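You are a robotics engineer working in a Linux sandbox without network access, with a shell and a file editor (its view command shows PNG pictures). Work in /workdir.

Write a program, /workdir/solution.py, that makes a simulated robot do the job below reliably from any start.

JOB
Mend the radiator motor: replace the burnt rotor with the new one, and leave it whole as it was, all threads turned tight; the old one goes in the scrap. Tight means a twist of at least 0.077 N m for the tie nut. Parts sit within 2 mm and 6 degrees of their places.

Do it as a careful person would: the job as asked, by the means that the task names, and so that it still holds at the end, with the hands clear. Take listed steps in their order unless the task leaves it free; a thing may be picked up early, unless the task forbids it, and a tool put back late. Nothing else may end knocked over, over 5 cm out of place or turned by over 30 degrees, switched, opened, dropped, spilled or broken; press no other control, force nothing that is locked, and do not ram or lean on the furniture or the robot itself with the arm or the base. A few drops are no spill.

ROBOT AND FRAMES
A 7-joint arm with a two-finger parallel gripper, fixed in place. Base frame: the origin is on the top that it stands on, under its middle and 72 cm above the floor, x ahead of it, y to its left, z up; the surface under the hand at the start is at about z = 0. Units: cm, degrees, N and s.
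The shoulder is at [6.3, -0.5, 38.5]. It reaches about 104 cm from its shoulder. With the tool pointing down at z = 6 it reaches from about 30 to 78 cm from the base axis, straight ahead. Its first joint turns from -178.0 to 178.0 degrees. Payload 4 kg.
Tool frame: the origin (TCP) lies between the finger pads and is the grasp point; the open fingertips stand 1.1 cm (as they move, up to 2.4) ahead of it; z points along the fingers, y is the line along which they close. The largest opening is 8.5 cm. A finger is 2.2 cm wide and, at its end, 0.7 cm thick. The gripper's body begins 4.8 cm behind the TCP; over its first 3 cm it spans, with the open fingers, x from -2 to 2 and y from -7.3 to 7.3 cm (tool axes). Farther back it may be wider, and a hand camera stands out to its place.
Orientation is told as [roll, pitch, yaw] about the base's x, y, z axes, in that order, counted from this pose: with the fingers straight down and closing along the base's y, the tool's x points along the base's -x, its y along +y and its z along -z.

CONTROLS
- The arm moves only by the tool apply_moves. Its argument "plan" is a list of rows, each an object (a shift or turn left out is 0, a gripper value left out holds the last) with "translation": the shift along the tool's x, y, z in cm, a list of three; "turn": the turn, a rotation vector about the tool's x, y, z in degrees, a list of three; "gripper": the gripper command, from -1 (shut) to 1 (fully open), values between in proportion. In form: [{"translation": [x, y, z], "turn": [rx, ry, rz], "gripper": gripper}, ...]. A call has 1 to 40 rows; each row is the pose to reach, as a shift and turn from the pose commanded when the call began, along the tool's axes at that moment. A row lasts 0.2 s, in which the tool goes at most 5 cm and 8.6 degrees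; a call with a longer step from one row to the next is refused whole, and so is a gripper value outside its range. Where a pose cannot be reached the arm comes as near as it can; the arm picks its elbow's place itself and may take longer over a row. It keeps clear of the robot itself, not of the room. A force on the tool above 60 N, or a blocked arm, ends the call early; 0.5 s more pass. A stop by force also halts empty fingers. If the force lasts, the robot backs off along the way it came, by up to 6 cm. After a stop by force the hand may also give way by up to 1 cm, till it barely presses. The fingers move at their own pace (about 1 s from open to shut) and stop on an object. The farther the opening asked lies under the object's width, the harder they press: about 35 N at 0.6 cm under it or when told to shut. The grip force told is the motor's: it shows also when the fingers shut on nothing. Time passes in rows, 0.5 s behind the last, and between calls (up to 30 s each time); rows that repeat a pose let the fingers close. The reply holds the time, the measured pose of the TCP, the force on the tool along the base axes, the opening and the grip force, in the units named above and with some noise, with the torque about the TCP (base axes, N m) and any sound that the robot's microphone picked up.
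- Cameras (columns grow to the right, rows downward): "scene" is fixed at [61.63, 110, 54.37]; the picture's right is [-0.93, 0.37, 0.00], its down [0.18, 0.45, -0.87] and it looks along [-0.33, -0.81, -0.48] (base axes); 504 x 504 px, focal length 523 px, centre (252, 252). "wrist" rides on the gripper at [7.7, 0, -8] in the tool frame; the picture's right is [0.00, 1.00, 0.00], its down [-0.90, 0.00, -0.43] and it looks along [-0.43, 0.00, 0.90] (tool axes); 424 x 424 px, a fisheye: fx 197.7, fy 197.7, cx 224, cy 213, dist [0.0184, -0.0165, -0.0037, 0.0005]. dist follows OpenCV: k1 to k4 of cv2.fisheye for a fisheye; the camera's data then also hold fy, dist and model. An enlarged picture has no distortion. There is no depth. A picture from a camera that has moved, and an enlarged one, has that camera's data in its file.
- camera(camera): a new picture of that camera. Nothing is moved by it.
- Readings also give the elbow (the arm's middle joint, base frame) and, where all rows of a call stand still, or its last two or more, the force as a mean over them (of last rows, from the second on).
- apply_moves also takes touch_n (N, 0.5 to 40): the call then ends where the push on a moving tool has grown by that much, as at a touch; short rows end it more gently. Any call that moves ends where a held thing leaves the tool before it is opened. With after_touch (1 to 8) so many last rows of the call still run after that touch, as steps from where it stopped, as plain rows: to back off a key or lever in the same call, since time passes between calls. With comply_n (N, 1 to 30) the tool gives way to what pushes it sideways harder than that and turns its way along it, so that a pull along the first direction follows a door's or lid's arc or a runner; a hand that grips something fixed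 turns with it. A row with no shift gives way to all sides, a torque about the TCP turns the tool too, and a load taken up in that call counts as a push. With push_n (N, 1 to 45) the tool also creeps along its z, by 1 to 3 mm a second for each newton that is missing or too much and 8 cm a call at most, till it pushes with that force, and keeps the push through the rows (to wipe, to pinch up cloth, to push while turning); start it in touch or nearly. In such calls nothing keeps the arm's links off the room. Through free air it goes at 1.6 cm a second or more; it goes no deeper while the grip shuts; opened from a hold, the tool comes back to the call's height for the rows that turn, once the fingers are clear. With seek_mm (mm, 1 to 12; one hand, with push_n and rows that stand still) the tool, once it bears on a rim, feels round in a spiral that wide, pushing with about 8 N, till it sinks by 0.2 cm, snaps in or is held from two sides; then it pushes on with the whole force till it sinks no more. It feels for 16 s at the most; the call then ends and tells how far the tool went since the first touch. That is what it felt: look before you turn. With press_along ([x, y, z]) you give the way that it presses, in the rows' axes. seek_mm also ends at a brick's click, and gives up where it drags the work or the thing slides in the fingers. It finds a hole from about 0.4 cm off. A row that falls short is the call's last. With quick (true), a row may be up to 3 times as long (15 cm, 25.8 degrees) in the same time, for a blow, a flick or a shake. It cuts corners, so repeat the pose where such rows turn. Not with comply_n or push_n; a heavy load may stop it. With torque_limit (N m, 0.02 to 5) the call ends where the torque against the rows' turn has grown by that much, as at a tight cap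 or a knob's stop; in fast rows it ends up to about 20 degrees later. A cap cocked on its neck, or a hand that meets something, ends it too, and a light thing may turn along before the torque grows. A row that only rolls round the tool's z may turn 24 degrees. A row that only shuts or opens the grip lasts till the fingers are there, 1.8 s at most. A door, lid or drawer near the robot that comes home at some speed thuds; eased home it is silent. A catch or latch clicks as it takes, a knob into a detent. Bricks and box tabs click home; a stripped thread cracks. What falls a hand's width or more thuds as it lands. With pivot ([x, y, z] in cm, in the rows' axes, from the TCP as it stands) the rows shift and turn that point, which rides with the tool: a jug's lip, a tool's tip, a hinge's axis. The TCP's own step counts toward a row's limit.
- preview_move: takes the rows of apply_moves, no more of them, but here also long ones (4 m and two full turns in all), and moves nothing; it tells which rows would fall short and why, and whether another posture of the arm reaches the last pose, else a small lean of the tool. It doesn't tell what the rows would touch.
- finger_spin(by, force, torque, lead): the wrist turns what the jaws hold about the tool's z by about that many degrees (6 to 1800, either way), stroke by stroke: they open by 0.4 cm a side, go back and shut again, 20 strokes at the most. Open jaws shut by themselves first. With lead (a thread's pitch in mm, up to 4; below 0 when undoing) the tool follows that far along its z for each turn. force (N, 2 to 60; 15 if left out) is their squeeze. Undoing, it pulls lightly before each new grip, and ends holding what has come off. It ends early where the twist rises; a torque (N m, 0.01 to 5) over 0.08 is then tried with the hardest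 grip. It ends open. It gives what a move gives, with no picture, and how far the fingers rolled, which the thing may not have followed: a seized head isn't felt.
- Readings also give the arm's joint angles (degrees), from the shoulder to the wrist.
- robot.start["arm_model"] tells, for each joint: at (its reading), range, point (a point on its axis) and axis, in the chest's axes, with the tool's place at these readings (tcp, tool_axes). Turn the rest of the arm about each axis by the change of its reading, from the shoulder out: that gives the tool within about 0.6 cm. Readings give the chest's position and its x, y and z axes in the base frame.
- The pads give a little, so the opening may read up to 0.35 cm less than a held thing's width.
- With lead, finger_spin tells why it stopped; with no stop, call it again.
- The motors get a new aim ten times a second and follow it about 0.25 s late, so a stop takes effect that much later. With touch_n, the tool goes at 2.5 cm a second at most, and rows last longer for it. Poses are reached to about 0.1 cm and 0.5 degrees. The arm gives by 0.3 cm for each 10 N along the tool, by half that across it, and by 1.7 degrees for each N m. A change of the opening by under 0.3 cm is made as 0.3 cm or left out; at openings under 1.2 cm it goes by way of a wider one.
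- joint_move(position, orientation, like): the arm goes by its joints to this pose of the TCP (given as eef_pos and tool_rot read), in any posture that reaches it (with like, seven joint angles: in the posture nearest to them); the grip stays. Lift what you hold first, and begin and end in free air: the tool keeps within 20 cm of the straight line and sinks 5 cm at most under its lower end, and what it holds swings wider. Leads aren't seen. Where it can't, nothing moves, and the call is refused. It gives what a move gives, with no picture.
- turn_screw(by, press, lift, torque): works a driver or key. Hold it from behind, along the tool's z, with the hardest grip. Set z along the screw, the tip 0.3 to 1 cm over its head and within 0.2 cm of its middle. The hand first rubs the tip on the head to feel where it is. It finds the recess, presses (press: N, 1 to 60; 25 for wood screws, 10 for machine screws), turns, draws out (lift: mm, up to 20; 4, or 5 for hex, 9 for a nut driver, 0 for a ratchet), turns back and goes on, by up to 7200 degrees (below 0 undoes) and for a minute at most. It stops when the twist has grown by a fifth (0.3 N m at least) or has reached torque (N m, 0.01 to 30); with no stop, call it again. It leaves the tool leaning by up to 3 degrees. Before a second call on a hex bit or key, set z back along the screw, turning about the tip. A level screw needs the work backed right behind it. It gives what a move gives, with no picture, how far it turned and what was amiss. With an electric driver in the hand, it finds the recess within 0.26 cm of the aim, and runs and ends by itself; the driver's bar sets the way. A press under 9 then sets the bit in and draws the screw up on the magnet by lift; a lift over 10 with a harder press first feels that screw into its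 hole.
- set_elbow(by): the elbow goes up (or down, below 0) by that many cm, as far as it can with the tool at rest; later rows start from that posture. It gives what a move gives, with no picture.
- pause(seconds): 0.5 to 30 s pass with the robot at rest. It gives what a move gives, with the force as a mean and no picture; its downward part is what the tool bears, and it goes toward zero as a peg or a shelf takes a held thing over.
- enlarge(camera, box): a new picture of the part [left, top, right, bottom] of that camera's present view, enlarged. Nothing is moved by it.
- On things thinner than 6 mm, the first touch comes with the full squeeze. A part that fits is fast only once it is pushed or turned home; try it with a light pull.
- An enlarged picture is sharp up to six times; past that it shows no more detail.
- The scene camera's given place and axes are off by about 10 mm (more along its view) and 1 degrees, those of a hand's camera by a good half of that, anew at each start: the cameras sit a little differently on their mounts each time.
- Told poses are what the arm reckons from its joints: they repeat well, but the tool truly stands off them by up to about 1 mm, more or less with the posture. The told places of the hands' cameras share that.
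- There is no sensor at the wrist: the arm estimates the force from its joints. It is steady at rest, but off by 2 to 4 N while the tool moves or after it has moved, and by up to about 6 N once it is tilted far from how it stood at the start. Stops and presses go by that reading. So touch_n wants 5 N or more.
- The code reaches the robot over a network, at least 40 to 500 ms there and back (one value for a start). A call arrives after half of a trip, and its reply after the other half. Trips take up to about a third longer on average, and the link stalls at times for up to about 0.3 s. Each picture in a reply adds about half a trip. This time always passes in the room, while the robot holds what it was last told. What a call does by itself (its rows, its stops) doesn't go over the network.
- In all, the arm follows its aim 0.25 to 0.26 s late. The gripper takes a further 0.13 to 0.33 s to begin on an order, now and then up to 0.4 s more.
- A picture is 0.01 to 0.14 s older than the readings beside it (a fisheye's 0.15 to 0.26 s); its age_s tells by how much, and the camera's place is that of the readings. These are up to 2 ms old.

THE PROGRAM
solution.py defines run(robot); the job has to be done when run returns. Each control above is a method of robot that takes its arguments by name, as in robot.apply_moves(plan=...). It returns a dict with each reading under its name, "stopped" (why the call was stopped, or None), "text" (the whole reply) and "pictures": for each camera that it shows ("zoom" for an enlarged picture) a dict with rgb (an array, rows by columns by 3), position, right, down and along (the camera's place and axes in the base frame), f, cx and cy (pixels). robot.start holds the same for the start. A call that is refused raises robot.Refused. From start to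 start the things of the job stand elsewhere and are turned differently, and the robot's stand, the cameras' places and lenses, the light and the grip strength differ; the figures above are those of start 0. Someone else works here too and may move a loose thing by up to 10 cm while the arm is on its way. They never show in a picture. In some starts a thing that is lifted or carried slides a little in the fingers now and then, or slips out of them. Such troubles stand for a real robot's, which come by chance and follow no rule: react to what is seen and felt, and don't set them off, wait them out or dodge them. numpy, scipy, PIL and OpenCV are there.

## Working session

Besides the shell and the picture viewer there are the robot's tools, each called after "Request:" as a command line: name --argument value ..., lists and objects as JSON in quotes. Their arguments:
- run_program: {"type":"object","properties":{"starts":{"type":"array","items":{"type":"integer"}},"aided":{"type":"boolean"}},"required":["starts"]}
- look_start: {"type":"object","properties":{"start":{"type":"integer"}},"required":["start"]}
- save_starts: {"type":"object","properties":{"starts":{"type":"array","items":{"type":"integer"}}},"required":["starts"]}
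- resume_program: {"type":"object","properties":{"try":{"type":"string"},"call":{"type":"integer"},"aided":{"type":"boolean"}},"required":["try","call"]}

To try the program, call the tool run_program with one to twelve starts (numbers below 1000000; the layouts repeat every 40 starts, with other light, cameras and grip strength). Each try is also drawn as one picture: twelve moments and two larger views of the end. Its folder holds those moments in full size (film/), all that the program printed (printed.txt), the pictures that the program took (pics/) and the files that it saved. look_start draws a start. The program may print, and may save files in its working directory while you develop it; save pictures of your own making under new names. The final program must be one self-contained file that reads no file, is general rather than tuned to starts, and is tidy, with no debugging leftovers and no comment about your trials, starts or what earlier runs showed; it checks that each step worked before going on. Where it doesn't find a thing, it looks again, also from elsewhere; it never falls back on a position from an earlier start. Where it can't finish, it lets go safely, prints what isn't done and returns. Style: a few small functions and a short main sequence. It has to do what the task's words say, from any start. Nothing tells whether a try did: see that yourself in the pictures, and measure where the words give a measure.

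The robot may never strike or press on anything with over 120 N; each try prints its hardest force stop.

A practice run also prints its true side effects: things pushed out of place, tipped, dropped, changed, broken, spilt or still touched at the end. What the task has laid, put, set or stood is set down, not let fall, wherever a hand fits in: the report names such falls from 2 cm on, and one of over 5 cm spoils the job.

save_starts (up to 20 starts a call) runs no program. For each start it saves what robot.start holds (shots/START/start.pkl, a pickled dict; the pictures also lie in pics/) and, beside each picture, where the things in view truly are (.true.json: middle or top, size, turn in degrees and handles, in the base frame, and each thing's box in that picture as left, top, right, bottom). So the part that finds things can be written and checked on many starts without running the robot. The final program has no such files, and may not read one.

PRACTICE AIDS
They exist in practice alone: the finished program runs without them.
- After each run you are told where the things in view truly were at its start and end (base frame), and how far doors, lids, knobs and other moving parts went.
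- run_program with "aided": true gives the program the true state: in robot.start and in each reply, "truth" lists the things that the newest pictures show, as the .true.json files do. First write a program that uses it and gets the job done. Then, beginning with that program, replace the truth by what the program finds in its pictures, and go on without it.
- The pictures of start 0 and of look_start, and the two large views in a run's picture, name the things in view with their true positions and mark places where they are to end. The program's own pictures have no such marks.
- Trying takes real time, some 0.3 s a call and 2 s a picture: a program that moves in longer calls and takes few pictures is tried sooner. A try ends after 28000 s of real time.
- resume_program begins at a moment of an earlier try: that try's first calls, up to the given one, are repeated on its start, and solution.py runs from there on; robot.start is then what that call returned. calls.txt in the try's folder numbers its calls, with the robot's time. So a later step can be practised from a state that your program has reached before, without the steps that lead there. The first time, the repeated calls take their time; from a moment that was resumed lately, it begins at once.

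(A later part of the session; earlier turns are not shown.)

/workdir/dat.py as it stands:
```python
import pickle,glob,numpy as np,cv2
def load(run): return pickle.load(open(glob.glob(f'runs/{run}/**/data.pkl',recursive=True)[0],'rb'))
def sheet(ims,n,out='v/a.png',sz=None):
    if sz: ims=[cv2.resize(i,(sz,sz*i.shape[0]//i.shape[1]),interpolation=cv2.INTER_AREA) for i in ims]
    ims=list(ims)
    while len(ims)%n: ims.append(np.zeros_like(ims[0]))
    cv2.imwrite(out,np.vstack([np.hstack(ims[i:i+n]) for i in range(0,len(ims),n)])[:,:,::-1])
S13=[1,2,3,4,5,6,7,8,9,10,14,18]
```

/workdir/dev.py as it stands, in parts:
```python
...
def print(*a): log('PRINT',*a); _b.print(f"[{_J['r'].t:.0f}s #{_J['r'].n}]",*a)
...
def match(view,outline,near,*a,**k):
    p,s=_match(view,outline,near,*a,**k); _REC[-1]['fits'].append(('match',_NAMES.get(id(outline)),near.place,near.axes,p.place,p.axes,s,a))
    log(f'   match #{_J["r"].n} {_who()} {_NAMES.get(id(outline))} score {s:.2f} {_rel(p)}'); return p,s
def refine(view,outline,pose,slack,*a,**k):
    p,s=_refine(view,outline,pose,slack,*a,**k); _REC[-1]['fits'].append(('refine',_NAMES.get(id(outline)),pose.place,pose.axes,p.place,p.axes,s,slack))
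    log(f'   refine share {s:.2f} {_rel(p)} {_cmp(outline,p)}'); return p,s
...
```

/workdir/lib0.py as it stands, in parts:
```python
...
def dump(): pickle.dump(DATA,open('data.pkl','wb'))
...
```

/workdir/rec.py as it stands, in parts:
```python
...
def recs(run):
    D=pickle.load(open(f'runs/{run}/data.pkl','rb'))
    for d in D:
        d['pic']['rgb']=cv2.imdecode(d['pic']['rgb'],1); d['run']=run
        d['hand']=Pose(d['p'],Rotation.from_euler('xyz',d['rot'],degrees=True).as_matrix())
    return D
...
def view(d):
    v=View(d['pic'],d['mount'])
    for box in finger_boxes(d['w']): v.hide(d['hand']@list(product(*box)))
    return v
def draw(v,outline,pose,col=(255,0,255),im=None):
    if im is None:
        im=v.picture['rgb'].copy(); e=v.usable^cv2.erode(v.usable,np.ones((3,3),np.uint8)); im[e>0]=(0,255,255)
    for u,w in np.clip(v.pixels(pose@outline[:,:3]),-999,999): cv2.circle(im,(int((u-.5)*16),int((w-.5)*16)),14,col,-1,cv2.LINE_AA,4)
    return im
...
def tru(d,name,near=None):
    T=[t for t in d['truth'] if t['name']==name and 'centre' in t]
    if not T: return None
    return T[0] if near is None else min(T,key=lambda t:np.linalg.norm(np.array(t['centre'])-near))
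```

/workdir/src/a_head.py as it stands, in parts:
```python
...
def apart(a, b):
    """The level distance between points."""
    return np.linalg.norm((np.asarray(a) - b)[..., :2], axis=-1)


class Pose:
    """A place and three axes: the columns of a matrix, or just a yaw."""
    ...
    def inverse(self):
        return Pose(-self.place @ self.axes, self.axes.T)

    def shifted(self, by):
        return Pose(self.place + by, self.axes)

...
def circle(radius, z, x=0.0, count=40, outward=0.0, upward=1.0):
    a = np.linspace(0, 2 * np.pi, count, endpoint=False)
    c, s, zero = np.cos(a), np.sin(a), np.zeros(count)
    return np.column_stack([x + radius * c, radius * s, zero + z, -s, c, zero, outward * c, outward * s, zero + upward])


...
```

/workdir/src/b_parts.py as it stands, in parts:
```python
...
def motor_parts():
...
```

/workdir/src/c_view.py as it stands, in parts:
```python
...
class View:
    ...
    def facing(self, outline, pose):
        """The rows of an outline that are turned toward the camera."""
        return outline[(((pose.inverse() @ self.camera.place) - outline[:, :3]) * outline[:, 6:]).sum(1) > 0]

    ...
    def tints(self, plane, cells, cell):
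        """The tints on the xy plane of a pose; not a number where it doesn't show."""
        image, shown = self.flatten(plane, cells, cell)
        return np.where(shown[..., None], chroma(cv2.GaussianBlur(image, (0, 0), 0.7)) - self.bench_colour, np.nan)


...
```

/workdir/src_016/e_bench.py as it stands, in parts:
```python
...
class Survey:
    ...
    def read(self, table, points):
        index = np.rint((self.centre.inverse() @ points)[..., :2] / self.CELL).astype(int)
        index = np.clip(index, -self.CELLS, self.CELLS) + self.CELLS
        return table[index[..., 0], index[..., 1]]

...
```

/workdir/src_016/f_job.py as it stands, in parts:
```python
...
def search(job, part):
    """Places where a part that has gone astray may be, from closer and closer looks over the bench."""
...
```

```bash
cd /workdir && cat > t16.py <<'E'
from rec import *
import re
P={p.name:p for p in motor_parts()}; K={'tie nut':'first tie nut','white spacer':'spacer','end cover':'end cover','brush plate':'brush plate'}
OLD=np.vstack([HEXAGON,circle(.33,1.0)])
for r in sorted(glob.glob('runs/016_*')):
    D=recs(r[5:]); m=re.search(r'motor \[(.*)\] (.*)',open(r+'/log.txt').read()); M=Pose([float(x) for x in m[1].split()],float(m[2]))
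    seen=set(); out=''
    T0=[t for d in D[:3] for t in d['truth'] if t['name']=='end cover'][0]; es=M.place-np.array(T0['centre'])*[1,1,0]
    for d in D:
        if not d['fits'] or 'in_hand' not in d['who'] or d['fits'][-1][1] not in K or apart(d['hand'].place,M.place)>9 or d['hand'].z<15: continue
        f=d['fits'][-1]; m=d['fits'][0]; p=P[K[f[1]]]; v=view(d); key=(f[1],(M.inverse()@f[4])[0]>2)
        if key in seen: continue
        seen.add(key); out+=' | '+f[1][:6]
        for o in ([OLD,NUT] if p.outline is NUT else [p.outline]):
            q,s=match(v,o,Pose(m[2],m[3]),.6,4); q,h=refine(v,o,q,(.2,2.5,5*bool(p.period)))
            T=tru(d,f[1],q.place); e=(q@p.middle-T['centre']-es)@d['hand'].axes
            out+=' (%d %d %d t%.0f)'%(*np.rint(e*100),q.tilt)
    print(r[14:],out)
E
python t16.py
cat > t17.py <<'E'
from rec import *
D=recs('016_start7'); b=view([d for d in D if d['pic'].get('model')=='fisheye'][0]).bench_colour
for d in D:
    if len(d['fits'])>1 and d['fits'][-1][1]=='brush plate':
        f=d['fits'][-1]; v=view(d); v.bench_colour=b; P=Pose(f[4],f[5])
        t=v.tints(P.shifted(UP*.3),60,.1); print([t[60+i,60+j].round(2).tolist() for i,j in((45,0),(-45,0),(0,40),(0,-40),(0,20),(15,15))])
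E
python t17.py
```

```text
[[0.6700000166893005, -0.2199999988079071], [0.699999988079071, -0.2800000011920929], [0.7099999785423279, -0.3499999940395355], [0.6399999856948853, -0.1599999964237213], [0.33000001311302185, 0.05999999865889549], [0.4399999976158142, -0.8299999833106995]]
[[0.699999988079071, -0.3199999928474426], [0.7200000286102295, -0.3499999940395355], [0.3199999928474426, 0.0], [0.699999988079071, -0.2800000011920929], [0.1899999976158142, -0.03999999910593033], [0.07999999821186066, -0.05000000074505806]]
[[0.6499999761581421, -0.1899999976158142], [0.6700000166893005, -0.23999999463558197], [0.7599999904632568, -0.38999998569488525], [0.6299999952316284, -0.1599999964237213], [0.15000000596046448, 0.019999999552965164], [0.41999998688697815, -0.800000011920929]]
[[0.6499999761581421, -0.18000000715255737], [0.6700000166893005, -0.23999999463558197], [0.7200000286102295, -0.3700000047683716], [0.6200000047683716, -0.1599999964237213], [0.18000000715255737, 0.05999999865889549], [0.4300000071525574, -0.8500000238418579]]
[[0.7099999785423279, -0.30000001192092896], [0.699999988079071, -0.28999999165534973], [0.33000001311302185, -0.009999999776482582], [0.699999988079071, -0.3100000023841858], [0.4000000059604645, 0.05999999865889549], [0.07999999821186066, -0.019999999552965164]]
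[[0.6600000262260437, -0.2199999988079071], [0.6899999976158142, -0.25], [0.7099999785423279, -0.3499999940395355], [0.6299999952316284, -0.17000000178813934], [0.5699999928474426, -0.10000000149011612], [0.4399999976158142, -0.8299999833106995]]Traceback (most recent call last):
  File "/workdir/t16.py", line 6, in <module>
    D=recs(r[5:]); m=re.search(r'motor \[(.*)\] (.*)',open(r+'/log.txt').read()); M=Pose([float(x) for x in m[1].split()],float(m[2]))
                                                                                          ~~~~~^^^
ValueError: could not convert string to float: '37.98]'
```

```bash
cd /workdir && sed -i "s/r'motor \\\\\[(.\*)\\\\\] (.\*)'/r'\\\\] motor \\\\[(.*)\\\\] (.*)'/" t16.py && grep -n "re.search" t16.py | cut -c1-100 && python t16.py
```

```text
6:    D=recs(r[5:]); m=re.search(r'\] motor \[(.*)\] (.*)',open(r+'/log.txt').read()); M=Pose([float
0  | brush  (-1 0 -7 t0) | white  (4 2 -11 t1) | end co (1 3 7 t1) | tie nu (8 1 -2 t0) (0 1 6 t1) | tie nu (-4 2 4 t0) (-2 3 2 t0)
11 
12 
15  | brush  (-1 -6 -6 t0) | white  (3 2 -10 t1) | end co (5 3 3 t0) | tie nu (0 -4 -5 t0) (-10 -4 5 t1) | tie nu (2 -2 -5 t0) (-6 -2 4 t1)
2 
21  | brush  (0 2 -3 t0) | white  (8 6 -16 t2) | end co (2 3 7 t0) | tie nu (1 4 -5 t0) (-8 4 6 t1) | tie nu (0 2 -2 t0) (-8 2 7 t1)
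26  | brush  (-3 -3 0 t0) | white  (9 -4 -17 t0) | end co (2 1 7 t1) | tie nu (-1 -2 -1 t0) (-12 -3 12 t1) | tie nu (3 0 -8 t1) (-8 0 5 t1)
31 
37 
4  | brush  (-3 2 -5 t0) | white  (4 -1 -16 t2) | end co (-17 -8 46 t4) | tie nu (-7 -3 -1 t0) (-14 -3 8 t1) | tie nu (-5 0 -3 t0) (-12 0 6 t1)
7  | brush  (-3 6 -5 t0) | white  (0 4 -12 t0) | end co (-2 7 10 t0) | tie nu (5 6 -8 t0) (-6 6 3 t1) | tie nu (2 3 -7 t0) (-7 3 2 t1)
9  | brush  (4 6 -3 t0) | white  (3 6 -8 t1) | end co (2 4 7 t1) | tie nu (7 6 -4 t1) (-10 6 15 t1) | tie nu (12 6 -12 t1) (-5 7 7 t1)
```

```bash
cd /workdir && cat > t18.py <<'E'
from rec import *
import re
C=[]
for r in sorted(glob.glob('runs/016_*')):
    D=recs(r[5:]); m=re.search(r'\] motor \[(.*)\] (.*)',open(r+'/log.txt').read()); M=Pose([float(x) for x in m[1].split()],float(m[2]))
    T0=[t for d in D[:3] for t in d['truth'] if t['name']=='end cover'][0]; es=M.place-np.array(T0['centre'])*[1,1,0]; seen=set()
    for d in D:
        if not d['fits'] or 'in_hand' not in d['who'] or d['fits'][-1][1]!='tie nut' or apart(d['hand'].place,M.place)>9 or d['hand'].z<15: continue
        f=d['fits'][-1]; key=(M.inverse()@f[4])[0]>2
        if key not in seen: seen.add(key); C.append((view(d),Pose(f[4],f[5]),np.array(tru(d,'tie nut',f[4])['centre'])+es,d['hand']))
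pickle.dump([(c[0].picture,c[1].place) for c in C[:0]],open('/tmp/x','wb'))
W=np.column_stack([HEXAGON[:, :6], np.cross(HEXAGON[:, 3:6], UP)])[::2]
def test(n,o,sl=(.2,2.5,5)):
    E=[]
    for v,p,c,h in C:
        q,s=refine(v,o,p,sl); E.append([*((q@(UP*.0)+UP*.5-c)@h.axes),q.tilt,s])
    E=np.array(E); print(n,'mean',E.mean(0).round(3),'sd',E.std(0).round(3))
top=[HEXAGON,circle(.33,1.0)]
test('top',np.vstack(top)); test('top+W',np.vstack(top+[W])); test('ribs',np.vstack(top+[W,RIBS]))
for r in (.70,.71,.72,.73):
    test(f'fl{r}',np.vstack(top+[W,RIBS,circle(r,.02,outward=1,upward=0)]))
test('all',NUT)
ims=[]
for v,p,c,h in C[:12:2]:
    q,s=refine(v,NUT,p,(.2,2.5,5)); ims.append(draw(v,v.facing(NUT,q),q)[60:-60,60:-60])
sheet(ims,3,sz=480)
E
python t18.py
```

```text
top mean [ 0.024  0.013 -0.048  0.481  0.79 ] sd [0.058 0.034 0.043 0.367 0.018]
top+W mean [ 0.022  0.013 -0.045  0.47   0.801] sd [0.056 0.034 0.042 0.353 0.017]
ribs mean [ 0.049  0.012 -0.074  0.686  0.762] sd [0.093 0.031 0.073 0.857 0.03 ]
fl0.7 mean [-0.     0.014 -0.023  0.719  0.716] sd [0.106 0.033 0.093 0.622 0.027]
fl0.71 mean [-0.028  0.015  0.005  0.851  0.721] sd [0.089 0.034 0.074 0.173 0.025]
fl0.72 mean [-0.032  0.013  0.009  0.633  0.725] sd [0.071 0.034 0.054 0.282 0.032]
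fl0.73 mean [-0.003  0.015 -0.02   0.337  0.732] sd [0.048 0.034 0.031 0.424 0.026]
all mean [-0.079  0.015  0.057  0.876  0.737] sd [0.046 0.035 0.028 0.139 0.029]
```

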